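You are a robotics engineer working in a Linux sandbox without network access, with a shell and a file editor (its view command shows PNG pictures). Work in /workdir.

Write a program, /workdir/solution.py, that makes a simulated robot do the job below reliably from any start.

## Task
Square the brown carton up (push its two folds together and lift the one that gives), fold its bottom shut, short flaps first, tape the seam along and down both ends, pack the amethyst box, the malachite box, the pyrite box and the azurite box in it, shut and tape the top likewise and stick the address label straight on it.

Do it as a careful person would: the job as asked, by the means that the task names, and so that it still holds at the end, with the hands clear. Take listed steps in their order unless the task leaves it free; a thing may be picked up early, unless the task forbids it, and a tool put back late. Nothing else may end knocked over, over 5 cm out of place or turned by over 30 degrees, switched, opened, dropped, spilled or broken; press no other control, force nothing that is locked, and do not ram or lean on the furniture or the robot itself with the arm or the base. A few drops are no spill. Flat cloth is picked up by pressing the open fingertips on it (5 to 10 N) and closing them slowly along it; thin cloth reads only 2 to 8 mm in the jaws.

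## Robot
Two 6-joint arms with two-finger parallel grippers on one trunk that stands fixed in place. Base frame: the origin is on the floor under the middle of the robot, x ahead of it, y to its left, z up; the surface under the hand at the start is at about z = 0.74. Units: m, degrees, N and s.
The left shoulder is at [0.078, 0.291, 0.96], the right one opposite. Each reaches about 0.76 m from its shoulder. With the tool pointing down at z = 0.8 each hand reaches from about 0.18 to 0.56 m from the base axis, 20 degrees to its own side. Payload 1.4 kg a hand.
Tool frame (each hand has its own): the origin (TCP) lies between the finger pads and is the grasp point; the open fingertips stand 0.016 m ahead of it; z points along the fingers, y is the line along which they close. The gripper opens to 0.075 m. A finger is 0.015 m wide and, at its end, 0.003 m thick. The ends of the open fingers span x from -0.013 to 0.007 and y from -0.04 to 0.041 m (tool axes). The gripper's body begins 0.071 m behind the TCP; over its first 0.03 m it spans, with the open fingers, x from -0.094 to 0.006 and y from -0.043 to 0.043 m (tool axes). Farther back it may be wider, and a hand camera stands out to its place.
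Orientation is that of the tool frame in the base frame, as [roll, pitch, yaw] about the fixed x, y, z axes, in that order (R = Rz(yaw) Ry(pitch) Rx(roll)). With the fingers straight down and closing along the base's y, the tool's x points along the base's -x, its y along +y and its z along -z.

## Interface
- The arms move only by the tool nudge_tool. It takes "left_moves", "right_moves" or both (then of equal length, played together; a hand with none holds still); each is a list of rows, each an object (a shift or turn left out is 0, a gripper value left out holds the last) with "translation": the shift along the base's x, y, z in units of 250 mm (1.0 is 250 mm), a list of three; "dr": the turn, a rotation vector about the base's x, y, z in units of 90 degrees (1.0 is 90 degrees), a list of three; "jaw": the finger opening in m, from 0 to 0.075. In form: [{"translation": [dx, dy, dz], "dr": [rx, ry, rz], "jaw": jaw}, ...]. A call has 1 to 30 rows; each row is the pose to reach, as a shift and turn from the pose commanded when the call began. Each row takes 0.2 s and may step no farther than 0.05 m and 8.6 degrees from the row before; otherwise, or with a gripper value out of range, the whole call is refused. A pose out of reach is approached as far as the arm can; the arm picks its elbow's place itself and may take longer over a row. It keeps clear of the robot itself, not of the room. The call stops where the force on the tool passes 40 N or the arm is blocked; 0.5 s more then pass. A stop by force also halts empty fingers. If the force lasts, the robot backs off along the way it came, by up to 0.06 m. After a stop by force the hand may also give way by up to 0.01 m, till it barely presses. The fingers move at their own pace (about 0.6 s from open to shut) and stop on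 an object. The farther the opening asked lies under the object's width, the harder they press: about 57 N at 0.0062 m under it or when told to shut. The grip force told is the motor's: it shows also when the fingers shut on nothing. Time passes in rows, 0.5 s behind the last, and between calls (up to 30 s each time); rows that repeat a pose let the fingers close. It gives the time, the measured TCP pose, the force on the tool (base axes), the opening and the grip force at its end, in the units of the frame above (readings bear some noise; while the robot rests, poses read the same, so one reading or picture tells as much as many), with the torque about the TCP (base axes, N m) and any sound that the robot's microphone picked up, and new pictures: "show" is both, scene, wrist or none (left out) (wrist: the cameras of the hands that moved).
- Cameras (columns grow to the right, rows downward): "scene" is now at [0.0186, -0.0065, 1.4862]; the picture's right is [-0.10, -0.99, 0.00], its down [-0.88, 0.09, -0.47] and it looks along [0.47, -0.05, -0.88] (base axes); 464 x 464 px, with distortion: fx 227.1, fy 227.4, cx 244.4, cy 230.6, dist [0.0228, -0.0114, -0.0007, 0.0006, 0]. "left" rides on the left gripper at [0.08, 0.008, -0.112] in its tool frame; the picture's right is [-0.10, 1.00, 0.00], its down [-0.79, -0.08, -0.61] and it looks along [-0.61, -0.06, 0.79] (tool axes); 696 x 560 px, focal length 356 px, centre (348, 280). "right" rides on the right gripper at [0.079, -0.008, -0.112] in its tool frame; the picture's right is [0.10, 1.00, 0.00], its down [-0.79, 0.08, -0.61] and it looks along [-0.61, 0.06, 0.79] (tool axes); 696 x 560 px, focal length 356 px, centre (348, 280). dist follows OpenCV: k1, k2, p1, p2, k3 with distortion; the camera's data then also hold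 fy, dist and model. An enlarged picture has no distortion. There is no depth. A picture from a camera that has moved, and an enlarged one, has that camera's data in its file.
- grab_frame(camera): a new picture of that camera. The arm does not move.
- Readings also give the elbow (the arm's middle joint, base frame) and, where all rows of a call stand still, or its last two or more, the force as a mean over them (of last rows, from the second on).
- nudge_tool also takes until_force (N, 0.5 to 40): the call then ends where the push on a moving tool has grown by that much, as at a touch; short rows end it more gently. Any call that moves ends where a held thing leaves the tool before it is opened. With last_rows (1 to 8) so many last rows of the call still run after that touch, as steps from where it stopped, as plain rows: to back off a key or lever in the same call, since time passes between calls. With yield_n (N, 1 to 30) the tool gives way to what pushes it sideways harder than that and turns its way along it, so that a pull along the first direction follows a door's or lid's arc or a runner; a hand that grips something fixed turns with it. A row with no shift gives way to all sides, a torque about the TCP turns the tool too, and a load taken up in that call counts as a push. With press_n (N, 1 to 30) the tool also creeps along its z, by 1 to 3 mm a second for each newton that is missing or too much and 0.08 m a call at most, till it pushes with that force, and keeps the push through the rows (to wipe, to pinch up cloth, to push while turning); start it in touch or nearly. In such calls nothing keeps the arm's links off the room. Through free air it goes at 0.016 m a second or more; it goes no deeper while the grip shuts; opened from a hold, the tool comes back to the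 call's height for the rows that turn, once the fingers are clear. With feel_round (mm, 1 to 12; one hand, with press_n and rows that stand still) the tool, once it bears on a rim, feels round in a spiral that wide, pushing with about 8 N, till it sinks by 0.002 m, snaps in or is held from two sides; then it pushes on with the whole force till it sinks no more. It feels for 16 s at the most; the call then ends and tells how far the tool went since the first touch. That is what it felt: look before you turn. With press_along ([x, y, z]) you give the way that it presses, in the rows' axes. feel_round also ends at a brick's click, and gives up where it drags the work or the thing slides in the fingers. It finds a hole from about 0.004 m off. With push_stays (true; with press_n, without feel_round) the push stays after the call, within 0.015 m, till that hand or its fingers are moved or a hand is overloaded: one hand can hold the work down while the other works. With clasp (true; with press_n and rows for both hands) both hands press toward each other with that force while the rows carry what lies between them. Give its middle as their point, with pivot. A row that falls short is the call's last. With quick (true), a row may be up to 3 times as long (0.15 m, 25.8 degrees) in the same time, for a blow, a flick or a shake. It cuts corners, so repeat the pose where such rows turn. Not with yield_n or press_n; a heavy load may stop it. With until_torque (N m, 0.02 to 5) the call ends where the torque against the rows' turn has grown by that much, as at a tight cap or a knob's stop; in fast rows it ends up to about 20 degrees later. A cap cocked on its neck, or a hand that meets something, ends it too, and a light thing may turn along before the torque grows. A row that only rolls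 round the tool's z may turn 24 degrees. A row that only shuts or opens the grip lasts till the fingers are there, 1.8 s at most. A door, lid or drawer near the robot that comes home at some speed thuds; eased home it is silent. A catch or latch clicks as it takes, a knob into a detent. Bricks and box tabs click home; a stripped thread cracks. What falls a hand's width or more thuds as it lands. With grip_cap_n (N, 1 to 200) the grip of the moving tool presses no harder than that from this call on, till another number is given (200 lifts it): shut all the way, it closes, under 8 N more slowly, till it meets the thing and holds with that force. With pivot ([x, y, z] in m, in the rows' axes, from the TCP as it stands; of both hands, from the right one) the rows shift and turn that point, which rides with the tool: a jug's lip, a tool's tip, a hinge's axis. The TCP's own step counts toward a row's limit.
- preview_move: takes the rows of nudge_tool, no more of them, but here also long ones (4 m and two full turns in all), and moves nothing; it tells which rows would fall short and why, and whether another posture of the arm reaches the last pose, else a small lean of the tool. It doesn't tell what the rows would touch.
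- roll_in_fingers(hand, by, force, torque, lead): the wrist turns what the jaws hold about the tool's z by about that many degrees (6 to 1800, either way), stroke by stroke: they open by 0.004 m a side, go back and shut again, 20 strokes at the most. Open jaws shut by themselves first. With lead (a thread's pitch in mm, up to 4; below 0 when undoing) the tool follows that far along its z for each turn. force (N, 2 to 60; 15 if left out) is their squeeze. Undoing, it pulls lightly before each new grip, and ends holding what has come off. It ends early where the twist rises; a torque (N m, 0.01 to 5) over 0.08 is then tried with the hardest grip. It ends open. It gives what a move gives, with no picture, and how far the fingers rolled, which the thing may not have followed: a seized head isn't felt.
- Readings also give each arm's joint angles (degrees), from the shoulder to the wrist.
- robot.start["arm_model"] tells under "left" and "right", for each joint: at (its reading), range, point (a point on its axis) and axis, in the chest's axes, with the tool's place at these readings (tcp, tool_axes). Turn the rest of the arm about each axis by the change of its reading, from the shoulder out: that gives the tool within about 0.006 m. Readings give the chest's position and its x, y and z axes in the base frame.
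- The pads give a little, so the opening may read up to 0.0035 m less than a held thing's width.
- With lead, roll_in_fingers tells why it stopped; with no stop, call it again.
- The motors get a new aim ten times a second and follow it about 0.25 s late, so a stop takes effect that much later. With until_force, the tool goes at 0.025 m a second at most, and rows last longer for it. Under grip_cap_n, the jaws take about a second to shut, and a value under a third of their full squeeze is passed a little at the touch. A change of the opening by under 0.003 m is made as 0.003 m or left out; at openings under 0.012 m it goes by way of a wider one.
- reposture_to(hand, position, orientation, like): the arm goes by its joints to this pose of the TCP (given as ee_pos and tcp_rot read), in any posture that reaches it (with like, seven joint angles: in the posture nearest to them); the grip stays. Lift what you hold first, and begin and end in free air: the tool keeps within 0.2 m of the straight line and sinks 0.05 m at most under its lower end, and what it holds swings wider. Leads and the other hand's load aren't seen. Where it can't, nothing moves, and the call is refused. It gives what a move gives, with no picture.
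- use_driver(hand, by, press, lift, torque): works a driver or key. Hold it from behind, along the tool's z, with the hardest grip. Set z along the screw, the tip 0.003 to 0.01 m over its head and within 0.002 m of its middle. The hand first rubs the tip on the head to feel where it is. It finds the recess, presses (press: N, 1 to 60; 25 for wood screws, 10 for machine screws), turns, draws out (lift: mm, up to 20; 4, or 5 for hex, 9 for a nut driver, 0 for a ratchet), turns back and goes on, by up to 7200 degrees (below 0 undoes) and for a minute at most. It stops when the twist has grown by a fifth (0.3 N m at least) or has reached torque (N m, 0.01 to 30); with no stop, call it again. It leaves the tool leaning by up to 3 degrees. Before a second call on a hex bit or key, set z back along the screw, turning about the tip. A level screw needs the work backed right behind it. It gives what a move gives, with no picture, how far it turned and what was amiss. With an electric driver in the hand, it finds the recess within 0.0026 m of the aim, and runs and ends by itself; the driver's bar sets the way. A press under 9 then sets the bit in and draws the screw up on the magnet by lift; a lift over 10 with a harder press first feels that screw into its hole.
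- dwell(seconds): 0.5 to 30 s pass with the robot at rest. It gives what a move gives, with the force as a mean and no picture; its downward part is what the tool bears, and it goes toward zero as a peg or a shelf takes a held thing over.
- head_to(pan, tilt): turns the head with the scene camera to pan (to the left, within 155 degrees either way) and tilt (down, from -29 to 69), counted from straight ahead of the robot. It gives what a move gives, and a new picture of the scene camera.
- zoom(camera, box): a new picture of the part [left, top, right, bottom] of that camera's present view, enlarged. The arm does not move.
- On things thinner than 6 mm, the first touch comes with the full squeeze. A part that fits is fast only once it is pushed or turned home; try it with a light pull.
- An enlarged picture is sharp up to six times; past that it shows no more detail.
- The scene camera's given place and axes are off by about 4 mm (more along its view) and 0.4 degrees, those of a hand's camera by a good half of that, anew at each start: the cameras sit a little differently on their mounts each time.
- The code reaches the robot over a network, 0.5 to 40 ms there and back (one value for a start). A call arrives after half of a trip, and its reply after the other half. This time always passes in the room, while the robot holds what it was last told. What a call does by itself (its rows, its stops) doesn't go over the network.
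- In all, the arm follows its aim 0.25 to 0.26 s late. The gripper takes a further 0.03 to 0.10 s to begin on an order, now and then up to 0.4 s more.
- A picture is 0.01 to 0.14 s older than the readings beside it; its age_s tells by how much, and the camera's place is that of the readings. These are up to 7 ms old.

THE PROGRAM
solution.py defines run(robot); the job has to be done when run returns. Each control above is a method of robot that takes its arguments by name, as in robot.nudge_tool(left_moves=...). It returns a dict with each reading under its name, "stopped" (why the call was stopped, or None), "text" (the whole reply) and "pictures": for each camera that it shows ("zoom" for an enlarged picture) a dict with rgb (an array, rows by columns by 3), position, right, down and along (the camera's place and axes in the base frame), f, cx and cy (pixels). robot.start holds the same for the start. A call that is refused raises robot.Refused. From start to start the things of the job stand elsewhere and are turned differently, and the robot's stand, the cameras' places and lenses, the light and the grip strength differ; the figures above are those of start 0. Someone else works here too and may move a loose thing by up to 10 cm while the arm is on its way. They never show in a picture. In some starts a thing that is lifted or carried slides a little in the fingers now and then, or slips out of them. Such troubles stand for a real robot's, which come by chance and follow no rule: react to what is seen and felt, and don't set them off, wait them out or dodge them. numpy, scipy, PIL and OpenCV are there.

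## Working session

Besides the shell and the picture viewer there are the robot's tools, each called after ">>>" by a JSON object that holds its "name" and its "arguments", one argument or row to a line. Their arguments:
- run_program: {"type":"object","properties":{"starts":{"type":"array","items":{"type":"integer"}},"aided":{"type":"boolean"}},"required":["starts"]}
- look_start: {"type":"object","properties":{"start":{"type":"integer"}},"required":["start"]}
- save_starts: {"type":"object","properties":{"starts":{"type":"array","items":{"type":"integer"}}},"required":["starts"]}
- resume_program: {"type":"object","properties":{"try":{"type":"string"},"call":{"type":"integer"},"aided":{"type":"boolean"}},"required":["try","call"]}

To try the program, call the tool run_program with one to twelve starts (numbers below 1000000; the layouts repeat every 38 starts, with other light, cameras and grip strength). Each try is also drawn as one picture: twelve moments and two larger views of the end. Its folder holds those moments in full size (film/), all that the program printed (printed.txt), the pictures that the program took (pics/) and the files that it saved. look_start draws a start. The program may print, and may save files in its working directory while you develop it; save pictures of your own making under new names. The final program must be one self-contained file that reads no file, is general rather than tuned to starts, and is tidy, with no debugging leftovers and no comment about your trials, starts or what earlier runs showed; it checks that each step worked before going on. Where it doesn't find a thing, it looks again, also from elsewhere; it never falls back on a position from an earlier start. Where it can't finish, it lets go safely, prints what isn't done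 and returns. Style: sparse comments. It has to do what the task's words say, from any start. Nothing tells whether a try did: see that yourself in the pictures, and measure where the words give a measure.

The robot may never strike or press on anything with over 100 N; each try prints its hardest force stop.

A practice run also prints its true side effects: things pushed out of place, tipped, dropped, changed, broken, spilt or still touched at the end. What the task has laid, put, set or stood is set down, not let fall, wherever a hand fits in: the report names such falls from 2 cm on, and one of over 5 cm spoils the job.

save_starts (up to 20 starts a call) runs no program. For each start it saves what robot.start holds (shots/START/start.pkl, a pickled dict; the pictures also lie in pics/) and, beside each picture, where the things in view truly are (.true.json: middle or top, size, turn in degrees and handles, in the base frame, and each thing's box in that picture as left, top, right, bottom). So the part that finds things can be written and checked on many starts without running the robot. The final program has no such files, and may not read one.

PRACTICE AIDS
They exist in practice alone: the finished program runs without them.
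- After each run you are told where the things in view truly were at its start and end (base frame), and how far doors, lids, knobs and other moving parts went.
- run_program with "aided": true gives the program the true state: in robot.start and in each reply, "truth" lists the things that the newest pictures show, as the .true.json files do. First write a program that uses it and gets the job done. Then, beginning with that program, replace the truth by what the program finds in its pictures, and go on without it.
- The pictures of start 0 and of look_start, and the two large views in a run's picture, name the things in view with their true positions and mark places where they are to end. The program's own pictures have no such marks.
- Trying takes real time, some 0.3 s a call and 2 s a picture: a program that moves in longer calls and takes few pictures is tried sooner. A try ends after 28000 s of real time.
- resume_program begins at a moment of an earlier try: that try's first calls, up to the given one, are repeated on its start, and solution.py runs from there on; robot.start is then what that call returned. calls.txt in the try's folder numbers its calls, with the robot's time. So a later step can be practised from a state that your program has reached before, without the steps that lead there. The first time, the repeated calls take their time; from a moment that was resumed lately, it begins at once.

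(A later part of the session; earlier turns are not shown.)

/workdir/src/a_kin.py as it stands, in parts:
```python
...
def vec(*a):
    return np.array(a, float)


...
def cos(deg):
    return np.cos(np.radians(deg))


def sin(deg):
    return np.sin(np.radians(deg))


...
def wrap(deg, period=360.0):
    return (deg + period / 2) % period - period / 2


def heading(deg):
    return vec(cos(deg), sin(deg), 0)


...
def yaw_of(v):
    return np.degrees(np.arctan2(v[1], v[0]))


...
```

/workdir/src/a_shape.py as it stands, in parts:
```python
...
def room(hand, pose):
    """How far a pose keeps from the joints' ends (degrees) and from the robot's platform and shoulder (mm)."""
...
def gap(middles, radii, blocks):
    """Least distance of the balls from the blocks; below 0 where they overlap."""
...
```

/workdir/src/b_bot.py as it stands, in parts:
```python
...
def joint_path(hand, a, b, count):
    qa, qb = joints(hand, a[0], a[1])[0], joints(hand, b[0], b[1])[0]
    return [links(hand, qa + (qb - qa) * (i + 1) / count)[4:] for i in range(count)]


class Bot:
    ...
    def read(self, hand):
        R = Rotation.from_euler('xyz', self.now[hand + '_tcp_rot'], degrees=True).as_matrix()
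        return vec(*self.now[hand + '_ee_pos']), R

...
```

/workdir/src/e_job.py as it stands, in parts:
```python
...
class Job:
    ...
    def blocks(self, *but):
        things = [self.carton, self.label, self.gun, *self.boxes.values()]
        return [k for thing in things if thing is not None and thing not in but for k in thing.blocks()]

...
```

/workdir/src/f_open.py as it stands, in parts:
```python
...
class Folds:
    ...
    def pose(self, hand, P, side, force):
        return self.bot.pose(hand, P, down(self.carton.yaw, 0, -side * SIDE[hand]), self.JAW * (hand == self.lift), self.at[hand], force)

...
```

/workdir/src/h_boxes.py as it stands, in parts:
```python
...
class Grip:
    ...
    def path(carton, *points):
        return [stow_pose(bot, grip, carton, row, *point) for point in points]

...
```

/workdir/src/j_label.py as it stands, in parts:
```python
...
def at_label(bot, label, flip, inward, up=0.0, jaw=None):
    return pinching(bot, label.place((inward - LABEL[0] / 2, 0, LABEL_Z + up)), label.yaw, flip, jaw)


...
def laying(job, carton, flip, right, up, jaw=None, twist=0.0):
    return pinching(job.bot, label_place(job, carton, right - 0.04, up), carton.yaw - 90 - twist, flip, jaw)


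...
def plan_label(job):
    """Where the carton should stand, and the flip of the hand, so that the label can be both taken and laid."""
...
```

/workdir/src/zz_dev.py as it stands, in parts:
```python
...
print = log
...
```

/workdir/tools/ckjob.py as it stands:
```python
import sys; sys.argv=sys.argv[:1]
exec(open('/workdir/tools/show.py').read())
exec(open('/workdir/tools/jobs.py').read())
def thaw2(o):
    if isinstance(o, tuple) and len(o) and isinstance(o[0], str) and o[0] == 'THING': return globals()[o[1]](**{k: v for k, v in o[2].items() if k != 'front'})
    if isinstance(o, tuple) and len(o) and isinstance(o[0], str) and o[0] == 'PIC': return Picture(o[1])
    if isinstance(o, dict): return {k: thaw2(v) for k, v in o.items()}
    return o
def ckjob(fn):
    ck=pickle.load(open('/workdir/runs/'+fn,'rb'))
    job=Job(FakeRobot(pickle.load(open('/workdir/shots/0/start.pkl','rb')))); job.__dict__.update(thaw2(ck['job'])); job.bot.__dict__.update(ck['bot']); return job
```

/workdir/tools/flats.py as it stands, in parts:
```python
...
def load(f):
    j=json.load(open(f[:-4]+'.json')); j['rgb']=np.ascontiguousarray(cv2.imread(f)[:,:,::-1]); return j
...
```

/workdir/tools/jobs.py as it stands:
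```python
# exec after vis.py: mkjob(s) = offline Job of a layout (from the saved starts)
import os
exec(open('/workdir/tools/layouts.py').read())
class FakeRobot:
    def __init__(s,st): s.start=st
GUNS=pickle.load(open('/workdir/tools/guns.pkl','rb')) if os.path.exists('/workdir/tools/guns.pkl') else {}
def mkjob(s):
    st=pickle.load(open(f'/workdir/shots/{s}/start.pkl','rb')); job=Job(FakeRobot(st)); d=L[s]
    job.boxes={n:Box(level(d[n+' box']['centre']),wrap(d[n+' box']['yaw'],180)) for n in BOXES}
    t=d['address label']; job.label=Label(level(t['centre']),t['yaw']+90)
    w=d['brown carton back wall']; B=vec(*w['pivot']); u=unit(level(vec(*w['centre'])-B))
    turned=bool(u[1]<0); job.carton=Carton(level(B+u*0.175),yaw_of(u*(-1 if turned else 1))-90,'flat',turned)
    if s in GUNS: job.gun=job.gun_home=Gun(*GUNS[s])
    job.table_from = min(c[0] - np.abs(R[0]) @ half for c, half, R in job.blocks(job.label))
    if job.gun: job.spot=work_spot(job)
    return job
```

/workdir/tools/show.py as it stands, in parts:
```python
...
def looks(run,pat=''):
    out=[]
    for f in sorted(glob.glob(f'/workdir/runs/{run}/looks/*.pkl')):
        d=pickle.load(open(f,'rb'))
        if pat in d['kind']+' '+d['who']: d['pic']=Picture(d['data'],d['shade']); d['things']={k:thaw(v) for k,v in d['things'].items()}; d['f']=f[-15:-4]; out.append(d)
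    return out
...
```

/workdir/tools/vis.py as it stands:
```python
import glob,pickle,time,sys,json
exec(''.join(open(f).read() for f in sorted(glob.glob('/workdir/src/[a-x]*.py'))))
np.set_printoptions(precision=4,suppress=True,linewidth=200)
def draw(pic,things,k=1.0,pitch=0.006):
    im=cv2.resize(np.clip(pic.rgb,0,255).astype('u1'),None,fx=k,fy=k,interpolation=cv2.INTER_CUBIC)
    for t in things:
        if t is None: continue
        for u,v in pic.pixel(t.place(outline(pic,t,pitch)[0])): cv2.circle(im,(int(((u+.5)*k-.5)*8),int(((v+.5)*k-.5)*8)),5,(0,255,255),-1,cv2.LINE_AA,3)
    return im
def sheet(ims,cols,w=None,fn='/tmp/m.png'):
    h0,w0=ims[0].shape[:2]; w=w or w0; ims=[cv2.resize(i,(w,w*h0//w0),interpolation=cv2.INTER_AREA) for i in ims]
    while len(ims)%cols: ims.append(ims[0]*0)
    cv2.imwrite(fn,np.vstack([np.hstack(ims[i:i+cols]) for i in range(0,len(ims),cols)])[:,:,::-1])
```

View /workdir/runs/124_start290/film/10_1297s.png

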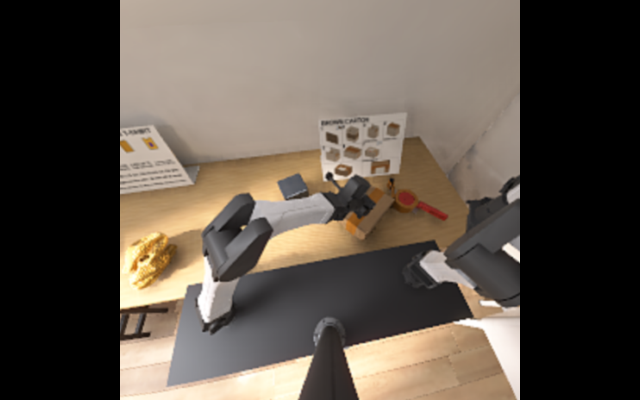

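```bash
cd /workdir && for r in 119_start157 119_start161 119_start164 119_start168 120_start182 120_start197 120_start203 120_start206 124_start284 124_start286 124_start292 124_start295 124_start297; do echo "== $r $(grep '   plan' runs/$r/log.txt | tail -1) $(grep '   stuck' runs/$r/log.txt | tail -1)"; grep -E "lay_label" runs/$r/moves.txt | grep -v press_label | sed -E 's/ W.*//' | cut -c1-130 | sed -n '1p;3p;5p'; done; sed -n 1,80p src/c_things.py
```

```text
== 119_start157    plan [340 -135 0] 20 -1    stuck ('[11 -2 27]', -94)
1365 travel<travel<lay_label<stick_ l[360 -103 927] e[1 -0 -5] w0   C[350 -127 790] y-72 t90
1366 travel<travel<lay_label<stick_ l[359 -105 935] e[1 -1 7] w0   C[350 -127 790] y-72 t90
1370 lay_label<stick_label l[357 -90 863] e[5 -6 14] w0   C[355 -132 790] y-73 t90
== 119_start161    plan [320 -220 0] 30 -1    stuck ('[23 14 27]', -92)
1199 travel<travel<lay_label<stick_ l[336 -185 926] e[4 1 -6] w0   C[318 -216 790] y-61 t90
1201 travel<travel<lay_label<stick_ l[332 -186 931] e[0 -0 3] w0   C[318 -216 790] y-61 t90
1204 lay_label<stick_label l[321 -172 860] e[-1 -4 12] w0   C[319 -216 790] y-61 t90
== 119_start164    plan [370 -160 0] 20 -1    stuck ('[21 15 27]', -88)
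1213 travel<travel<lay_label<stick_ l[382 -126 932] e[1 1 0] w0   C[366 -154 790] y-72 t90
1214 settle<lay_label<stick_label l[381 -128 929] e[1 -0 1] w0   C[366 -154 790] y-72 t90
1224 lay_label<stick_label l[375 -108 852] e[1 -0 2] w10   C[368 -154 790] y-72 t90
== 119_start168    plan [370 -150 0] 20 -1    stuck ('[23 6 27]', -90)
1272 travel<travel<lay_label<stick_ l[381 -118 929] e[-2 1 -3] w0   C[368 -142 790] y-74 t90
1274 travel<travel<lay_label<stick_ l[386 -121 930] e[2 -1 3] w0   C[368 -142 790] y-74 t90
1278 lay_label<stick_label l[382 -108 866] e[4 -7 17] w0   C[372 -145 790] y-75 t90
== 120_start182    plan [350 -110 0] 30 -1    stuck ('[7 12 27]', -90)
1220 travel<travel<lay_label<stick_ l[357 -78 930] e[-2 3 -2] w0   C[350 -102 790] y-61 t90
1222 travel<travel<lay_label<stick_ l[361 -82 931] e[2 -2 4] w0   C[350 -102 790] y-61 t90
1226 lay_label<stick_label l[350 -62 847] e[0 0 -1] w0   C[350 -102 790] y-61 t90
== 120_start197    plan [350 -130 0] 30 -1    stuck ('[-6 -11 27]', -89)
1370 travel<travel<lay_label<stick_ l[333 -109 927] e[4 2 -5] w0   C[359 -128 790] y115 t90
1372 travel<travel<lay_label<stick_ l[330 -114 933] e[0 1 5] w0   C[359 -128 790] y115 t90
1376 lay_label<stick_label l[325 -109 872] e[4 -13 23] w0   C[363 -132 790] y115 t90
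== 120_start203    plan [310 -165 0] 20 -1    stuck ('[15 10 27]', -90)
1357 travel<travel<lay_label<stick_ l[331 -133 933] e[3 2 1] w0   C[317 -167 790] y-71 t90
1359 travel<travel<lay_label<stick_ l[330 -136 928] e[1 -2 1] w0   C[317 -167 790] y-71 t90
1369 lay_label<stick_label l[323 -119 852] e[1 -4 2] w10   C[317 -167 790] y-71 t90
== 120_start206    plan [370 -140 0] 20 -1    stuck ('[24 -1 27]', -92)
1256 travel<travel<lay_label<stick_ l[381 -113 933] e[-3 -2 0] w0   C[368 -136 790] y-73 t90
1258 travel<travel<lay_label<stick_ l[387 -110 930] e[3 -0 2] w0   C[368 -136 790] y-73 t90
1261 lay_label<stick_label l[382 -100 868] e[4 -9 19] w0   C[372 -140 790] y-74 t90
== 124_start284    plan [340 -95 0] 30 -1    stuck ('[28 13 27]', -88)
1223 travel<travel<lay_label<stick_ l[356 -60 932] e[3 2 -0] w0   C[340 -92 790] y-65 t90
1224 travel<travel<lay_label<stick_ l[352 -65 930] e[-0 -2 3] w0   C[340 -92 790] y-65 t90
1228 lay_label<stick_label l[349 -55 869] e[5 -10 20] w0   C[344 -95 790] y-65 t90
== 124_start286    plan [370 -115 0] 30 -1    stuck ('[9 10 27]', -92)
1246 travel<travel<lay_label<stick_ l[376 -84 929] e[-1 -0 -3] w0   C[367 -112 790] y-62 t90
1248 travel<travel<lay_label<stick_ l[380 -85 931] e[2 -0 3] w1   C[367 -112 790] y-62 t90
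1251 lay_label<stick_label l[368 -69 850] e[-0 -1 1] w1   C[367 -112 790] y-62 t90
== 124_start292    plan [370 -70 0] 30 -1    stuck ('[9 22 27]', -91)
1285 travel<travel<lay_label<stick_ l[372 -37 927] e[-0 2 -5] w0   C[356 -68 790] y-63 t90
1286 travel<travel<lay_label<stick_ l[369 -41 930] e[-1 -3 3] w0   C[356 -68 790] y-63 t90
1290 lay_label<stick_label l[363 -18 849] e[2 2 1] w0   C[356 -68 790] y-63 t90
== 124_start295    plan [310 -210 0] 30 -1    stuck ('[9 12 27]', -94)
1239 travel<travel<lay_label<stick_ l[320 -174 926] e[4 1 -6] w0   C[306 -198 790] y-59 t90
1241 travel<travel<lay_label<stick_ l[315 -175 930] e[-0 -0 3] w0   C[306 -198 790] y-59 t90
1244 lay_label<stick_label l[305 -158 853] e[-0 -1 5] w0   C[306 -198 790] y-59 t90
== 124_start297    plan [370 -95 0] 30 -1    stuck ('[13 18 27]', -89)
1510 travel<travel<lay_label<stick_ l[384 -62 932] e[3 2 -0] w0   C[376 -92 790] y-63 t90
1511 travel<travel<lay_label<stick_ l[380 -67 930] e[-0 -3 3] w0   C[376 -92 790] y-63 t90
1515 lay_label<stick_label l[374 -52 857] e[2 -5 8] w0   C[379 -96 790] y-63 t90


# ------------------------------------------------------------------ things

LENGTH, WIDTH, WALL, FLAP, CARD = 0.213, 0.143, 0.096, 0.07, 0.004
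BOX = vec(0.062, 0.046, 0.034)
LABEL, LABEL_Z = vec(0.114, 0.076, 0.001), 0.815
ROLL, ROLLER, HANDLE = vec(0.037, 0.0075, 0), vec(0.142, -0.051, 0), vec(-0.093, -0.017, 0)
ROLLER_RADIUS = 0.0115
PLATE = [vec(x, y, -0.028) for x, y in ((-0.039, 0.022), (0.064, 0.024), (0.143, -0.046), (0.137, -0.056), (0.094, -0.046), (-0.037, -0.036))]
# How the tape gun can lie: its roll, its pitch and the height of its middle.
RESTING = {'flat': (0, 0, 0.769), 'flipped': (180, 4.5, 0.767), 'roller up': (-90, 20.7, 0.789), 'roller down': (90, 6.7, 0.786)}
LIES = {**RESTING, 'rising': (-103, 20.7, 0.794), 'tipping right': (-40, 16.5, 0.79), 'tipping left': (40, 5, 0.788)}
NEAR, RIGHT, FAR, LEFT = range(4)
UNFOLDED, TUCKED, AJAR, SHUT = (0, 0, 0, 0), (0, 98, 0, 98), (45, 98, 45, 98), (90, 90, 90, 90)


@dataclass(frozen=True, eq=False)
class Thing:
    """Something that lies on the table; parts() are cuboids about its middle, x along its yaw."""
    centre: np.ndarray
    yaw: float

    @property
    def ahead(self):
        return heading(self.yaw)

    @property
    def right(self):
        return heading(self.yaw - 90)

    def place(self, local):
        return self.centre + np.asarray(local) @ rot(UP, self.yaw).T

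    def blocks(self):
        return [(self.place(c), half, rot(UP, self.yaw) @ R) for c, half, R in self.bulk()]

    def bulk(self):
        return self.parts()

    def marks(self):
        return []

    def solids(self):
        return self.parts()

    def differs(self, other, shift, turn):
        return apart(self.centre, other.centre) > shift or abs(wrap(self.yaw - other.yaw)) > turn


def polygon(corners):
    return list(zip(corners, corners[1:] + corners[:1]))


def rectangle(x, y, z):
    return polygon([vec(x, y, z), vec(-x, y, z), vec(-x, -y, z), vec(x, -y, z)])


def circle(centre, radius):
    return polygon([centre + heading(a) * radius for a in range(0, 360, 15)])


class Box(Thing):
    def parts(self):
        return [block(UP * (TABLE + BOX[2] / 2), BOX, 0)]

    def marks(self):
        return rectangle(0.026, 0.0145, TABLE + BOX[2])


class Label(Thing):
    """The label on its feeder; it overhangs at its back end."""

    def parts(self):
        return [block(UP * LABEL_Z, LABEL, 0)]

    def bulk(self):
        return self.parts() + [block((0.026, 0, TABLE + 0.0375), (0.118, 0.12, 0.075), 0)]
```

```bash
cd /workdir && ls runs/124_start290/looks | awk -F_ '$1+0>1262 && $1+0<1330'; cat tools/show.py | head -60
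```

```text
01264.4_132.pkl
01275.8_133.pkl
01278.0_134.pkl
01295.9_135.pkl
01295.9_136.pkl
01328.3_137.pkl
01328.3_138.pkl
# show.py RUN pattern [indices...] : saved looks with the believed things drawn in
import sys
exec(open('/workdir/tools/vis.py').read())
def thaw(o): return globals()[o[1]](**{k:v for k,v in o[2].items() if k not in('swing','front')}) if o else None
def looks(run,pat=''):
    out=[]
    for f in sorted(glob.glob(f'/workdir/runs/{run}/looks/*.pkl')):
        d=pickle.load(open(f,'rb'))
        if pat in d['kind']+' '+d['who']: d['pic']=Picture(d['data'],d['shade']); d['things']={k:thaw(v) for k,v in d['things'].items()}; d['f']=f[-15:-4]; out.append(d)
    return out
if __name__=='__main__' and len(sys.argv)>1:
    ls=looks(sys.argv[1],sys.argv[2]); print(len(ls)); ls=[ls[int(i)] for i in sys.argv[3:]] or ls
    print([(d['f'],d['who'][:14]) for d in ls])
    ims=[cv2.resize(draw(d['pic'],[] if os.environ.get('P') else d['things'].values()),(560,500)) for d in ls] if (os:=__import__('os')) else 0
    sheet(ims,min(3,len(ims)),int(os.environ.get('W',460)))
```

```bash
cd /workdir && cat > /tmp/a.py <<'E'
exec(open('/workdir/tools/ckjob.py').read())
ls=[d for d in looks('124_start290') if 1262<float(d['f'].split('_')[0])<1330]
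print([(d['f'],d['who'][:24]) for d in ls])
sheet([cv2.resize(draw(d['pic'],[]),(560,500)) for d in ls[1:]],3,520)
E
python3 /tmp/a.py
```

```text
[('01264.4_132', 'see_carton<slide<straigh'), ('01275.8_133', 'see_closely<take_label<s'), ('01278.0_134', 'see_closely<take_label<s'), ('01295.9_135', 'check_label_is_off<lay_l'), ('01295.9_136', 'see_carton<lay_label<sti'), ('01328.3_137', 'check_label_is_off<stick'), ('01328.3_138', 'see_carton<stick_label')]
```

View /tmp/m.png

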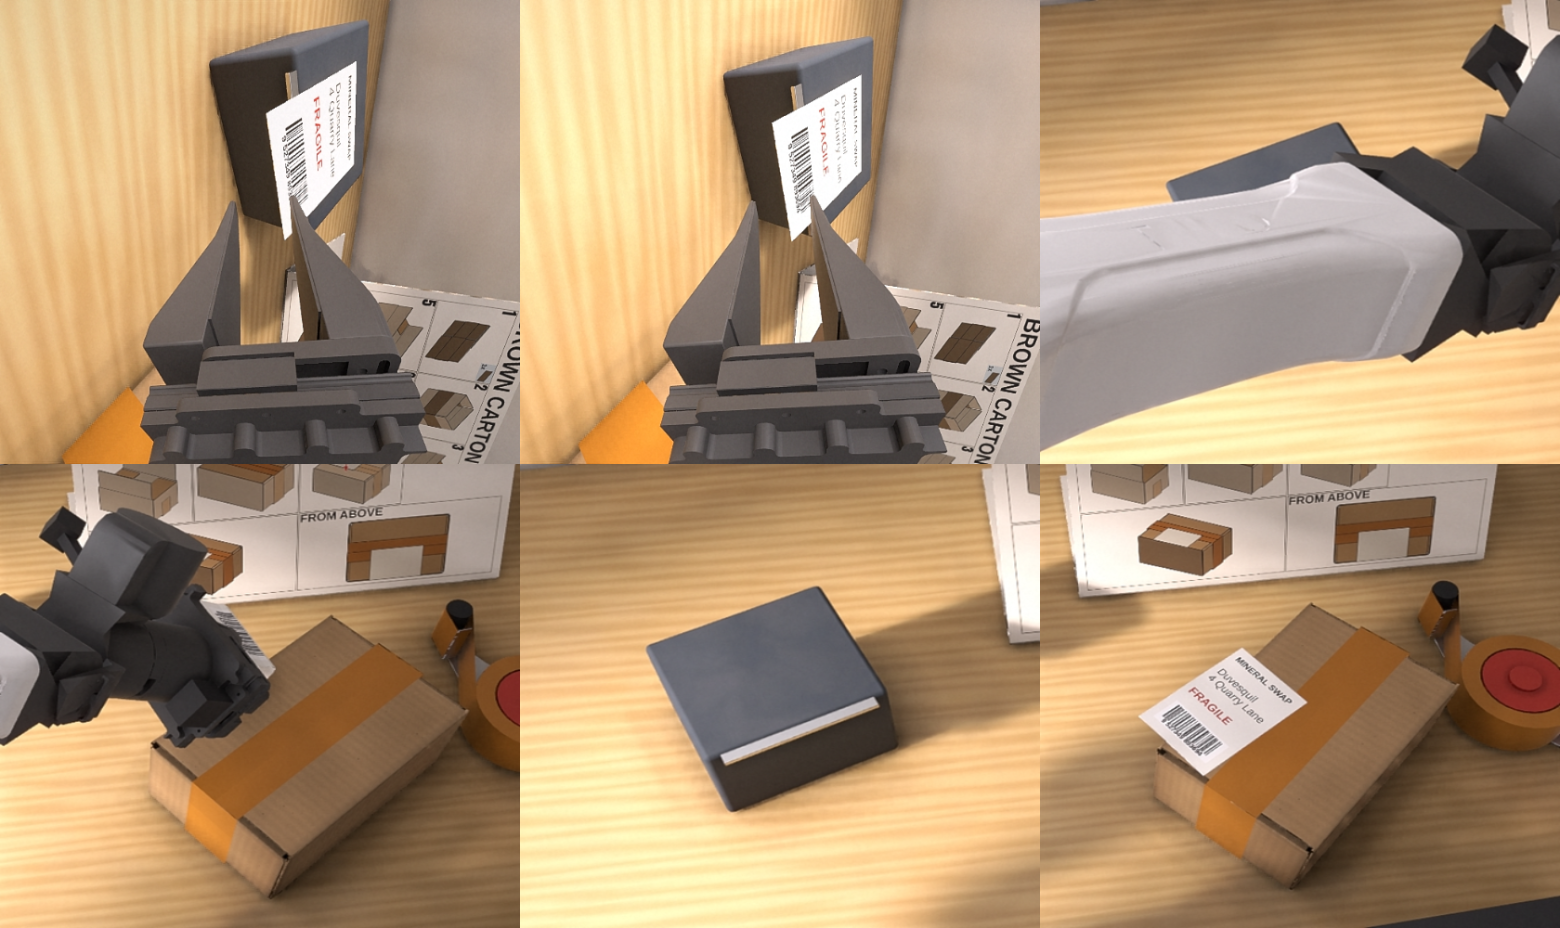

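```bash
cd /workdir && cat src/zz_dev.py | head -80; sed -n 80,193p src/c_things.py
```

```text
import pickle, glob, builtins, traceback, os
np.set_printoptions(precision=3, suppress=True, linewidth=200)
def log(*a):
    with open('log.txt', 'a') as f: builtins.print(*a, file=f)
print = log
KNOWN = {}
def truth(b):
    d = {t['name'].replace('brown carton', 'C'): t for t in b.now.get('truth') or []}; KNOWN.update(d); return d
def tcarton(d):
    for a, c in (('C', 'C back wall'), ('C left wall', 'C right wall'), ('C left top flap', 'C right top flap'), ('C left bottom flap', 'C right bottom flap'), ('C front top flap', 'C back top flap'), ('C front bottom flap', 'C back bottom flap')):
        if a in d and c in d: k = 'pivot' if 'flap' in a else 'centre'; return (vec(*d[a][k]) + vec(*d[c][k])) / 2
def tstate(b):
    d = truth(b); m = tcarton(d); s = '' if m is None else 'C' + mm(m)
    if 'C' in d: s += f" y{d['C']['yaw']:.0f} t{d['C']['tilt']}"
    g = lambda n: f"{d[n]['now']:.0f}" if n in d else '?'
    s += ' W' + g('C left wall')
    for e in ('bottom', 'top'): s += f' {e[0].upper()}' + '/'.join(g(f'C {w} {e} flap') for w in ('left', 'right', 'front', 'back'))
    return s
def inside(b):
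    d = truth(b)
    if 'C inside' not in KNOWN: return '?'
    c = KNOWN['C inside']; P = vec(*c.get('centre', c.get('top'))); yaw = wrap(c['yaw'] - 90, 180)
    return ' '.join(f"{n[:3]}{mm((rot(UP, -yaw) @ (vec(*d[n + ' box']['centre']) - level(P))) * vec(1, -1, 1))}y{wrap(d[n + ' box']['yaw'] - yaw, 180):.0f}" for n in BOXES if n + ' box' in d and apart(d[n + ' box']['centre'], P) < 0.12)
def mm(v): return '[' + ' '.join(f'{x*1000:.0f}' for x in v) + ']'
def caller():
    return '<'.join(f.name for f in traceback.extract_stack()[::-1] if f.name[0] not in '<_' and f.name not in ('caller', 'go', 'play', 'run', 'look', 'attempt', 'carry_out'))[:48]
def tgun(b):
    t = truth(b).get('red tape gun')
    return '' if t is None else f"G{mm(t['centre'])}y{t['yaw']:.0f}t{t['tilt']}"
def rollpos(b):
    if JOB.gun_grip is not WORKING: return ''
    c = JOB.carton; d = b.point('right', WORKING.in_hand(ROLLER)) - c.at(); return 'R' + mm((d @ c.right, d @ c.ahead, d[2]))
_play = Bot.play
def _p(self, paths, slack=1.0, **o):
    for h, path in paths.items():
        w = min(path, key=lambda p: room(h, p))
        if room(h, w) < 1.5: log('   !! reach', caller(), h, round(room(h, w)), np.round(joints(h, w[0], w[1])[0]))
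    free = JOB.gun_grip is WORKING and 'right' in paths and self.load['right'] and 'carry_gun' in caller() and len(paths['right']) > 8
    if free and DROP[1] < DROPS and RNG.uniform() < CHANCE:
        k = int(len(paths['right']) * RNG.uniform(0.15, 0.95)); DROP[1] += 1; d, DROP[1] = DROP[1], 99
        _play(self, {h: p[:k] for h, p in paths.items()}, slack, **o)
        log('  FORCED DROP', caller(), rollpos(self)); self.load['right'] = ()
        p, R = self.aim['right']; _play(self, {'right': [(p, R, 0.06)] * 4 + [(p - R[:, 2] * 0.015 * i + UP * 0.005 * i, R, 0.06) for i in (1, 2, 3, 4)] + [(p - R[:, 2] * 0.06 + UP * 0.02, R, 0.0)] * 3}, 5); DROP[1] = d
        JOB.look((0.42, -0.2, 0.8), 0.7); log('     fell', tgun(self), tstate(self))
        raise Trouble('forced drop')
    try: _play(self, paths, slack, **o)
    finally:
        with open('moves.txt', 'a') as f: builtins.print(f"{self.now['t']:.0f}", caller()[:30], *[f"{h[0]}{mm(self.point(h))} e{mm(self.read(h)[0]-self.aim[h][0])} w{self.width(h)*1000:.0f}" for h in paths], rollpos(self), tgun(self) if 'gun' in caller() else '', tstate(self), self.now.pop('sound', ''), file=f)
Bot.play = _p
_Pic = Picture.__init__
def _pi(self, data, shade=None): _Pic(self, data, shade); self.data = data
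Picture.__init__ = _pi
SHOTS = []
def _keep(job, pic, kind):
    os.makedirs('looks', exist_ok=True); b = job.bot
    n = f"looks/{b.now['t']:07.1f}_{len(SHOTS):03d}.pkl"; SHOTS.append(n)
    pickle.dump(dict(data=pic.data, shade=pic.shade, who=caller(), kind=kind, now={k: v for k, v in b.now.items() if k not in ('pictures', 'text')},
                     offset={h: v.copy() for h, v in b.offset.items()}, things=freeze(dict(carton=job.carton, gun=job.gun, label=job.label, **job.boxes))), open(n, 'wb'))
    return pic
def freeze(o):
    if isinstance(o, Thing): return ('THING', type(o).__name__, dict(o.__dict__))
    if isinstance(o, Picture): return ('PIC', o.data)
    if isinstance(o, dict): return {k: freeze(v) for k, v in o.items()}
    return o
def thaw(o):
    if isinstance(o, tuple) and len(o) and isinstance(o[0], str) and o[0] == 'THING': return globals()[o[1]](**{k: v for k, v in o[2].items() if k != 'front'})
    if isinstance(o, tuple) and len(o) and isinstance(o[0], str) and o[0] == 'PIC': return Picture(o[1])
    if isinstance(o, dict): return {k: thaw(v) for k, v in o.items()}
    return o
_look, _lookf, _see = Job.look, Job.look_from, Job.see_carton
Job.look = lambda self, *a: _keep(self, _look(self, *a), 'scene')
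Job.look_from = lambda self, h: _keep(self, _lookf(self, h), h)
_fc = fit_carton
def fit_carton(pic, guess, wide):
    r, sc = _fc(pic, guess, wide); b = JOB.bot; m = tcarton(truth(b))
    e = '' if r is None or m is None else mm((r.centre + KNOWN.get('cam', 0) - m)[:2])
    log(f"  {b.now['t']:.0f} see {caller()[11:].replace('see_carton<', '')[:26]}", r and f'{r.stance[:2]}{mm(r.centre[:2])} y{r.yaw:.0f} s{r.skew:.0f}', f'sc{sc:.2f} err{e}', tstate(b))
    return r, sc

@dataclass(frozen=True, eq=False)
class Gun(Thing):
    """The tape gun. In its own axes x leads from the handle to the roller, and z away from its steel plate."""
    lie: str = 'flat'

    @property
    def tilt(self):
        return rot(EY, -LIES[self.lie][1]) @ rot(EX, LIES[self.lie][0])

    @property
    def axes(self):
        return rot(UP, self.yaw) @ self.tilt

    def local(self, point):
        return point @ self.tilt.T + UP * LIES[self.lie][2]

    def at(self, point=np.zeros(3), up=0.0):
        return self.place(self.local(point)) + UP * up

    def tilted(self, *blocks):
        return [(self.local(centre), half, self.tilt @ R) for centre, half, R in blocks]

    def parts(self):
        return self.tilted(block(HANDLE, (0.12, 0.022, 0.026), 0))

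    def marks(self):
        lines = circle(ROLL + UP * 0.025, 0.055) + circle(ROLL + UP * 0.026, 0.036)
        if self.lie != 'flat':
            lines += circle(ROLL - UP * 0.025, 0.055) + polygon(PLATE)
            lines += [(ROLLER + heading(a) * ROLLER_RADIUS + UP * z, ROLLER + heading(a + 60) * ROLLER_RADIUS + UP * z)
                      for a in range(0, 360, 60) for z in (-0.025, 0.025)]
        return [(self.local(p), self.local(q)) for p, q in lines]

    def solids(self):
        roll = [block(ROLL, (0.1, 0.042, 0.049), a) for a in (0, 45, 90, 135)]
        plate = block((0.015, -0.008, -0.027), (0.1, 0.056, 0.002), 0), block((0.09, -0.02, -0.027), (0.1, 0.022, 0.002), -36)
        return self.parts() + (self.tilted(*roll, *plate) if self.lie != 'flat' else [])

    def bulk(self):
        roll = [block(ROLL, (0.112, 0.047, 0.058), a) for a in (0, 45, 90, 135)]
        plate = [block((0.015, -0.008, -0.027), (0.135, 0.08, 0.026), 0)] * (self.lie != 'flat')
        return self.parts() + self.tilted(*roll, block((0.125, -0.025, 0), (0.08, 0.08, 0.058), 0), *plate)


@dataclass(frozen=True, eq=False)
class Carton(Thing):
    """Flat or lying, its open ends point along its yaw; standing, its long walls face that way.

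    turned: its bottom is the far or lower end. skew: how far it is out of square. flaps: the angles of the upper ones.
    """
    stance: str = 'flat'
    turned: bool = False
    skew: float = 0.0
    flaps: tuple = UNFOLDED

    @property
    def hinge(self):
        return {'bottom up': 0.907, 'upright': 0.839}[self.stance]

    @property
    def is_open(self):
        return self.stance == 'upright' and self.flaps == UNFOLDED

    @property
    def is_shut(self):
        return self.flaps[NEAR] > 45

    @property
    def middle(self):
        return level(self.centre, TABLE + (CARD + WIDTH * cos(self.skew)) / 2 if self.stance == 'lying' else self.hinge - 0.0485)

    def at(self, right=0.0, ahead=0.0, up=0.0):
        """A point counted from the middle between the hinges of the upper long flaps."""
        return self.place((ahead, -right, self.hinge + up))

    def parts(self):
        if self.stance == 'flat':
            return [block(UP * (TABLE + 0.0055), (WALL + 2 * FLAP, 0.353, 0.011), 0)]
        axis, across = (EX, -UP) if self.stance == 'lying' else (UP, EX)
        across = (across * cos(self.skew) + EY * sin(self.skew)) * WIDTH / 2
        corners = [UP * self.middle[2] + across * a + EY * b * LENGTH / 2 for a, b in ((-1, 1), (-1, -1), (1, -1), (1, 1))]
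        return tube(corners, axis, self.flaps, SHUT if self.stance == 'upright' else UNFOLDED)

    def marks(self):
        if self.stance != 'flat':
            return []
        y, z = -0.035 if self.turned else 0.035, TABLE + 0.011
        return [(vec(x * 0.05, y + d, z), vec(x * 0.114, y + d, z)) for x in (1, -1) for d in (0.003, -0.003)]

    def bulk(self):
        corners = np.array([c + R @ (half * s) for c, half, R in self.parts() for s in CORNERS])
        low, high = corners.min(axis=0), corners.max(axis=0)
        return [block((low + high) / 2, high - low, 0)]


CORNERS = np.array(list(itertools.product((1.0, -1.0), repeat=3)))


def tube(corners, axis, upper, lower):
    """The four walls between these corners, each followed by its two flaps at the given angles."""
    parts = []
    for k in range(4):
        p, q = corners[k], corners[(k + 1) % 4]
        along, middle, half = unit(q - p), (p + q) / 2, np.linalg.norm(q - p) / 2
        inward = np.cross(axis, along)
        inward = inward * np.sign(inward @ (np.mean(corners, axis=0) - middle))
        reach = 0.0485 if k % 2 == 0 else 0.0445
        parts.append((middle, vec(half, CARD / 2, WALL / 2), np.column_stack([along, inward, axis])))
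        for out, angle in ((axis, upper[k]), (-axis, lower[k])):
            way = out * cos(angle) + inward * sin(angle)
            parts.append((middle + out * reach + way * FLAP / 2, vec(half - 0.003, CARD / 2, FLAP / 2),
                          np.column_stack([along, np.cross(way, along), way])))
    return parts
```

```bash
cd /workdir && cat > /tmp/a.py <<'E'
exec(open('/workdir/tools/ckjob.py').read())
import os,re
for run in sorted(glob.glob('/workdir/runs/1[12]*_start*')):
    if not os.path.exists(run+'/log.txt'): continue
    log=open(run+'/log.txt').read()
    m=re.findall(r'   plan .* (-?1)\n',log)
    if not m: continue
    for f in sorted(glob.glob(run+'/looks/*.pkl'))[-30:]:
        d=pickle.load(open(f,'rb'))
        if d['who'].startswith('see_carton<lay_label'):
            now=d['now']; t=[x for x in now.get('truth') or [] if 'label' in x['name'] and 'feed' not in x['name']]
            if not t: print(run[-12:],m[-1],'no truth');break
            t=t[0]
            R=Rotation.from_euler('xyz',now['left_tcp_rot'],degrees=True).as_matrix(); tip=vec(*now['left_ee_pos'])+R@vec(-.003,0,.016)-d['offset']['left']
            c=vec(*t.get('centre',t.get('top'))); v=c-tip; h=heading(yaw_of(R[:,2]))
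            print(run[-12:],m[-1],'tipz',round(tip[2]*1000),'slant',round(np.degrees(np.arcsin(-R[2,2]))),'along',round(v@h*1000),'dz',round(v[2]*1000),'tilt',t.get('tilt'),'size',t.get('size'),'yaw',round(wrap(t['yaw']+90-yaw_of(h))))
            break
E
python3 /tmp/a.py
```

```text
119_start150 1 tipz 930 slant 36 along 26 dz -34 tilt 49 size [0.076, 0.114, 0.0] yaw -3
119_start153 1 tipz 930 slant 36 along 34 dz -40 tilt 51 size [0.076, 0.114, 0.0] yaw 3
119_start157 -1 tipz 932 slant 36 along 31 dz -42 tilt 49 size [0.076, 0.114, 0.0] yaw -5
119_start161 -1 tipz 932 slant 36 along 27 dz -40 tilt 49 size [0.076, 0.114, 0.0] yaw -2
119_start164 -1 tipz 931 slant 36 along 20 dz -34 tilt 48 size [0.076, 0.114, 0.0] yaw 2
119_start168 -1 tipz 932 slant 36 along 22 dz -45 tilt 49 size [0.076, 0.114, 0.0] yaw -1
119_start171 1 tipz 932 slant 36 along 19 dz -23 tilt 48 size [0.076, 0.114, 0.0] yaw 2
119_start179 1 tipz 930 slant 36 along 19 dz -28 tilt 49 size [0.076, 0.114, 0.0] yaw -2
119_start184 1 tipz 929 slant 37 along 28 dz -29 tilt 48 size [0.076, 0.114, 0.0] yaw 1
119_start187 1 tipz 930 slant 36 along 31 dz -42 tilt 50 size [0.076, 0.114, 0.0] yaw 1
120_start153 1 tipz 931 slant 36 along 49 dz -48 tilt 45 size [0.076, 0.114, 0.0] yaw 2
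120_start171 1 tipz 932 slant 36 along 21 dz -22 tilt 47 size [0.076, 0.114, 0.0] yaw 1
120_start175 -1 tipz 930 slant 36 along 33 dz -37 tilt 50 size [0.076, 0.114, 0.0] yaw 0
120_start182 -1 tipz 931 slant 36 along 20 dz -21 tilt 46 size [0.076, 0.114, 0.0] yaw 0
120_start191 1 tipz 932 slant 36 along 38 dz -48 tilt 45 size [0.076, 0.114, 0.0] yaw 2
120_start194 1 tipz 932 slant 36 along 26 dz -31 tilt 49 size [0.076, 0.114, 0.0] yaw 1
120_start197 -1 tipz 931 slant 36 along 35 dz -50 tilt 49 size [0.076, 0.114, 0.0] yaw 1
120_start200 1 tipz 930 slant 36 along 30 dz -41 tilt 49 size [0.076, 0.114, 0.0] yaw 4
120_start203 -1 tipz 936 slant 35 along 30 dz -34 tilt 48 size [0.076, 0.114, 0.0] yaw 0
120_start206 -1 tipz 932 slant 36 along 31 dz -47 tilt 50 size [0.076, 0.114, 0.0] yaw -1
120_start209 1 tipz 930 slant 36 along 23 dz -25 tilt 47 size [0.076, 0.114, 0.0] yaw 2
120_start212 1 tipz 929 slant 37 along 32 dz -40 tilt 50 size [0.076, 0.114, 0.0] yaw 0
121_start175 -1 tipz 930 slant 36 along 9 dz -42 tilt 80 size [0.076, 0.114, 0.0] yaw -2
124_start284 -1 tipz 931 slant 36 along 21 dz -48 tilt 48 size [0.076, 0.114, 0.0] yaw 3
124_start286 -1 tipz 930 slant 36 along 24 dz -21 tilt 47 size [0.076, 0.114, 0.0] yaw -1
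124_start287 1 tipz 930 slant 36 along 28 dz -42 tilt 50 size [0.076, 0.114, 0.0] yaw 0
124_start291 1 tipz 932 slant 36 along 20 dz -19 tilt 47 size [0.076, 0.114, 0.0] yaw 6
124_start292 -1 tipz 929 slant 36 along 18 dz -9 tilt 45 size [0.076, 0.114, 0.0] yaw -1
124_start293 1 tipz 931 slant 36 along 20 dz -32 tilt 49 size [0.076, 0.114, 0.0] yaw -2
124_start294 1 tipz 930 slant 36 along 32 dz -32 tilt 48 size [0.076, 0.114, 0.0] yaw -6
124_start295 -1 tipz 932 slant 36 along 22 dz -24 tilt 46 size [0.076, 0.114, 0.0] yaw -4
124_start297 -1 tipz 932 slant 36 along 22 dz -35 tilt 48 size [0.076, 0.114, 0.0] yaw 1
124_start298 1 tipz 931 slant 36 along 30 dz -29 tilt 48 size [0.076, 0.114, 0.0] yaw 1
```

```bash
cd /workdir && cat src/z_run.py; grep -n "def held_label_twist" -A22 src/d_eye.py; grep -n "def find_label" -A30 src/d_eye.py; cat tools/jobs.py | head -40
```

```text
# --------------------------------------------------------------------- run

def try_to(action, *arguments):
    try:
        action(*arguments)
    except Trouble as trouble:
        print(trouble)


def draw_back(job, hand):
    """Takes the push off a hand and brings it clear of the work; it keeps a load."""
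    bot = job.bot
    has_gun = hand == 'right' and job.gun_grip is not None
    p, R = bot.read(hand)
    parked = np.linalg.norm(p - links(hand, PARK)[4]) < 0.06
    p = p + UP * (0.035 if has_gun else 0.005)
    bot.go({hand: (p, R, None)}, step=0.01)
    if not bot.load[hand] and 0.001 < bot.width(hand) < 0.066 and (hand, job.label_state) != ('left', 'held'):
        bot.grip(hand, np.clip(bot.width(hand) + 0.012, 0.03, 0.075))
    for way in (UP * 0.06,) if has_gun else (R[:, 2] * -0.05, UP * 0.04):
        if not parked and room(hand, (p + way, R)) > 2:
            p = p + way
            bot.go({hand: (p, R, None)}, step=0.012)


def let_go_safely(job):
    """Sets down what the hands still hold, and parks them."""
    bot = job.bot
    for hand in HANDS:
        if bot.width(hand) < 0.012:
            bot.load[hand] = ()
    if not bot.load['right']:
        job.gun_grip = None
    for hand in HANDS:
        try_to(draw_back, job, hand)
    for hand in HANDS:
        if hand == 'right' and job.gun_grip is not None:
            try_to(put_gun, job, job.gun_from)
        elif bot.load[hand]:
            try_to(put_box, job, *job.held_box)
    try_to(job.park)
    try_to(bot.settle, *(hand for hand in HANDS if not bot.load[hand]))


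def recover(job):
    let_go_safely(job)
    if job.spot is not None:
        if job.carton.stance != 'flat' or job.others:
            job.recognise()
        job.look_round()


ATTEMPTS = 8
SHUTTING = (('fold the short flaps', fold_short_flaps), ('fold the long flaps', fold_long_flaps), ('tape one end', tape_end),
            ('turn the carton round', turn_round), ('tape the other end', tape_end))
STEPS = (('find the things', survey), ('find the fingertips', calibrate), ('square the carton up', square_up),
         ('stand it bottom up', stand_up), *((f'{what} (bottom)', step) for what, step in SHUTTING),
         ('turn it upright', turn_upright), ('pack the boxes', pack), *((f'{what} (top)', step) for what, step in SHUTTING),
         ('stick the label on', stick_label), ('put the tape gun back', return_gun))


def carry_out(job, what, step):
    for job.attempt in range(ATTEMPTS):
        try:
            if job.attempt:
                recover(job)
            step(job)
            return True
        except Trouble as trouble:
            print(f'{what}: {trouble}')
    return False


def run(robot):
    job = Job(robot)
    for done, (what, step) in enumerate(STEPS):
        if not carry_out(job, what, step):
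            let_go_safely(job)
            if job.gun is not None and job.gun_home is not None and step is not return_gun:
                try_to(return_gun, job)
                let_go_safely(job)
            print('Not done: ' + '; '.join(what for what, _ in STEPS[done:]))
            return
    print('All done.')
324:def held_label_twist(pic, P, yaw):
325-    """How far the label that is held at P is turned from this yaw, if its edge in the fingers shows."""
326-    paper = cv2.morphologyEx(pic.mask('white').astype(np.uint8), cv2.MORPH_OPEN, np.ones((3, 3), np.uint8))
327-    for blob in sorted(blobs(paper, 100), key=cv2.contourArea, reverse=True):
328-        x, y, _ = ((pic.point(blob, P[2] - SAG) - P) @ rot(UP, yaw)).T
329-        a, b = np.argmax(y - 2 * x), np.argmax(-y - 2 * x)
330-        print('   blob', mm((x.mean(), y.mean(), np.ptp(x), np.ptp(y))), mm((x[a], y[a], x[b], y[b])))
331-        if apart((x.mean(), y.mean()), (0.03, 0)) < 0.06 and min(np.ptp(x), np.ptp(y)) > 0.025:
332-            whole = abs(y[a] - y[b] - LABEL[1]) < 0.015 and abs(x[a] + x[b] + 0.03) < 0.06
333-            return np.degrees(np.arctan2(x[b] - x[a], y[a] - y[b])) * whole
334-    return 0.0
335-
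336-
337-def fit_rim(pic, carton):
338-    """Shifts and turns the open carton till the corrugated edges of its flaps match a close picture."""
339-    fine = np.abs(pic.light - cv2.GaussianBlur(pic.light, (0, 0), 3))
340-    rough = cv2.GaussianBlur(fine / (fine + 0.15), (0, 0), 2.4)
341-    points = dots(rectangle(WIDTH / 2, LENGTH / 2, carton.hinge + FLAP - 0.002), 0.008)[0]
342-    points = points[pic.shows(carton.place(points))]
343-    if len(points) < 25:
344-        return carton, 0.0
345-    for step, count in ((0.003, 7), (0.001, 3)):
346-        line, yaws = np.arange(-count, count + 1) * step, carton.yaw + np.arange(-4, 5) * step * 600
238:def find_label(pics, z=LABEL_Z):
239-    tries = []
240-    for pic in pics:
241-        size = int(0.018 * pic.scale((0.55, 0.15, LABEL_Z))) | 1
242-        kernel = cv2.getStructuringElement(cv2.MORPH_ELLIPSE, (size, size))
243-        paper = np.zeros(pic.light.shape, np.uint8)
244-        cv2.fillPoly(paper, blobs(pic.mask('white'), 60), 1)
245-        for blob in blobs(cv2.morphologyEx(paper, cv2.MORPH_OPEN, kernel), 60):
246-            middle, yaw, length, width = footprint(pic, blob, z)
247-            if abs(length - LABEL[0]) < 0.02 and abs(width - LABEL[1]) < 0.03 and on_table(middle):
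248-                tries.append(fit(pic, Label(level(middle, z - LABEL_Z), yaw), 0.012, 6))
249-    return best_fit(tries, 0.5)
250-
251-
252-def find_gun(pics):
253-    """The tape gun: flat, by its red hub and its red handle; else by its handle and the best match of its outline."""
254-    handle, tries = dots(rectangle(0.05, 0.005, 0.008), 0.01)[0] + HANDLE, []
255-    reds = [(pic, cv2.morphologyEx(pic.mask('red').astype(np.float32), cv2.MORPH_OPEN, np.ones((7, 7), np.uint8))) for pic in pics]
256-    for pic, red in reds:
257-        for blob in blobs(red, 60):
258-            hub, _, length, width = footprint(pic, blob, 0.795)
259-            if 0.055 < width and length < 0.09 and on_table(hub):
260-                guns = [Gun(hub - rot(UP, yaw) @ ROLL, yaw) for yaw in range(-180, 180, 2)]
261-                covers = [pic.sample(red, gun.at(handle)).mean() for gun in guns]
262-                if max(covers) > 0.7:
263-                    tries.append(fit(pic, guns[np.argmax(covers)], 0.006, 7))
264-    for pic, red in reds if best_fit(tries, 0.62) is None else []:
265-        for blob, lie, sign in itertools.product(blobs(red, 60), RESTING, (1, -1)):
266-            middle, yaw, length, width = footprint(pic, blob, 0.768)
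267-            if 0.06 < length < 0.2 and width < 0.065 and on_table(middle):
268-                ends = {s: Gun(np.zeros(3), 0, lie).local(HANDLE + EX * 0.06 * s) for s in (-1, 1)}
# exec after vis.py: mkjob(s) = offline Job of a layout (from the saved starts)
import os
exec(open('/workdir/tools/layouts.py').read())
class FakeRobot:
    def __init__(s,st): s.start=st
GUNS=pickle.load(open('/workdir/tools/guns.pkl','rb')) if os.path.exists('/workdir/tools/guns.pkl') else {}
def mkjob(s):
    st=pickle.load(open(f'/workdir/shots/{s}/start.pkl','rb')); job=Job(FakeRobot(st)); d=L[s]
    job.boxes={n:Box(level(d[n+' box']['centre']),wrap(d[n+' box']['yaw'],180)) for n in BOXES}
    t=d['address label']; job.label=Label(level(t['centre']),t['yaw']+90)
    w=d['brown carton back wall']; B=vec(*w['pivot']); u=unit(level(vec(*w['centre'])-B))
    turned=bool(u[1]<0); job.carton=Carton(level(B+u*0.175),yaw_of(u*(-1 if turned else 1))-90,'flat',turned)
    if s in GUNS: job.gun=job.gun_home=Gun(*GUNS[s])
    job.table_from = min(c[0] - np.abs(R[0]) @ half for c, half, R in job.blocks(job.label))
    if job.gun: job.spot=work_spot(job)
    return job
```

```bash
cd /workdir && cat > /tmp/a.py <<'E'
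exec(open('/workdir/tools/ckjob.py').read())
import os,re
def ends(pose,flip):
    p,R=pose[:2]; tip=p+R@vec(-.003,0,.016); d=R[:,2]*cos(14)+R[:,1]*flip*sin(14)
    return [tip+d*0.1+R[:,0]*s*0.038 for s in (-1,1)]
for f in sorted(glob.glob('/workdir/runs/12[04]_start*/ck_16.pkl')):
    job=ckjob(f[14:]); bot=job.bot
    there,flip=plan_label(job)
    out=[]
    for up0,r,up in ((0.1,0.02,0.09),(0.14,0.03,0.115)):
        a=at_label(bot,job.label,flip,-0.095,up0)['left']; b=laying(job,there,flip,r,up)['left']
        path=joint_path('left',a,b,30)
        E=np.array([e-bot.offset['left'] for p in path for e in ends(p,flip)])
        out+=[round(1000*gap(E,0,there.blocks())),round(E[:,2].min()*1000),round(room('left',a)),round(min(room('left',laying(job,there,flip,r,up,twist=t)['left']) for t in (-5,5)))]
    print(f[14:26],flip,np.round(there.centre[:2],3),round(there.yaw),out)
E
timeout 550 python3 /tmp/a.py
```

```text
120_start153 1 [ 0.367 -0.077] 3 [-13, 825, 10, 43, 24, 865, 10, 44]
120_start171 1 [ 0.369 -0.107] 2 [13, 841, 22, 43, 38, 879, 28, 43]
120_start175 -1 [ 0.37 -0.07] 30 [-10, 830, 22, 17, 26, 865, 29, 17]
120_start182 -1 [ 0.35 -0.11] 30 [-30, 808, 30, 20, 2, 842, 36, 20]
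120_start191 1 [ 0.369 -0.091] 3 [-12, 826, 10, 44, 25, 866, 10, 45]
120_start194 1 [ 0.371 -0.063] 0 [-5, 835, 18, 40, 36, 877, 22, 40]
120_start197 -1 [ 0.35  -0.155] 30 [-7, 830, 46, 28, 24, 863, 46, 28]
120_start200 1 [ 0.403 -0.077] 0 [-1, 835, 37, 40, 34, 875, 37, 40]
120_start203 -1 [ 0.37  -0.165] 20 [-22, 813, 42, 14, 8, 847, 42, 14]
120_start206 -1 [ 0.37 -0.14] 20 [-25, 805, 39, 13, 0, 838, 39, 13]
120_start209 1 [ 0.367 -0.108] 3 [13, 841, 21, 44, 38, 879, 28, 45]
120_start212 1 [ 0.392 -0.093] 7 [10, 839, 41, 45, 38, 879, 46, 45]
124_start284 -1 [ 0.34 -0.12] 20 [-6, 827, 42, 14, 23, 861, 47, 15]
124_start286 -1 [ 0.37  -0.115] 30 [-33, 806, 37, 20, 1, 840, 37, 20]
124_start287 1 [ 0.39  -0.108] 3 [7, 839, 55, 44, 38, 879, 55, 44]
124_start290 -1 [ 0.37 -0.2 ] 20 [-35, 790, 35, 17, -14, 822, 35, 17]
124_start291 1 [ 0.379 -0.056] 3 [-8, 833, 9, 40, 33, 874, 9, 41]
124_start292 -1 [ 0.37 -0.07] 30 [-4, 830, 49, 16, 25, 863, 52, 17]
124_start293 1 [ 0.372 -0.065] 0 [-17, 824, 14, 39, 24, 865, 14, 40]
124_start294 1 [ 0.369 -0.055] 6 [12, 839, 34, 43, 38, 879, 39, 43]
124_start295 -1 [ 0.31  -0.235] 30 [-20, 806, 35, 30, 4, 838, 34, 29]
124_start297 1 [ 0.371 -0.065] 1 [-21, 819, 7, 41, 18, 859, 7, 41]
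124_start298 1 [ 0.392 -0.065] 1 [-23, 813, 11, 40, 11, 852, 11, 40]
```

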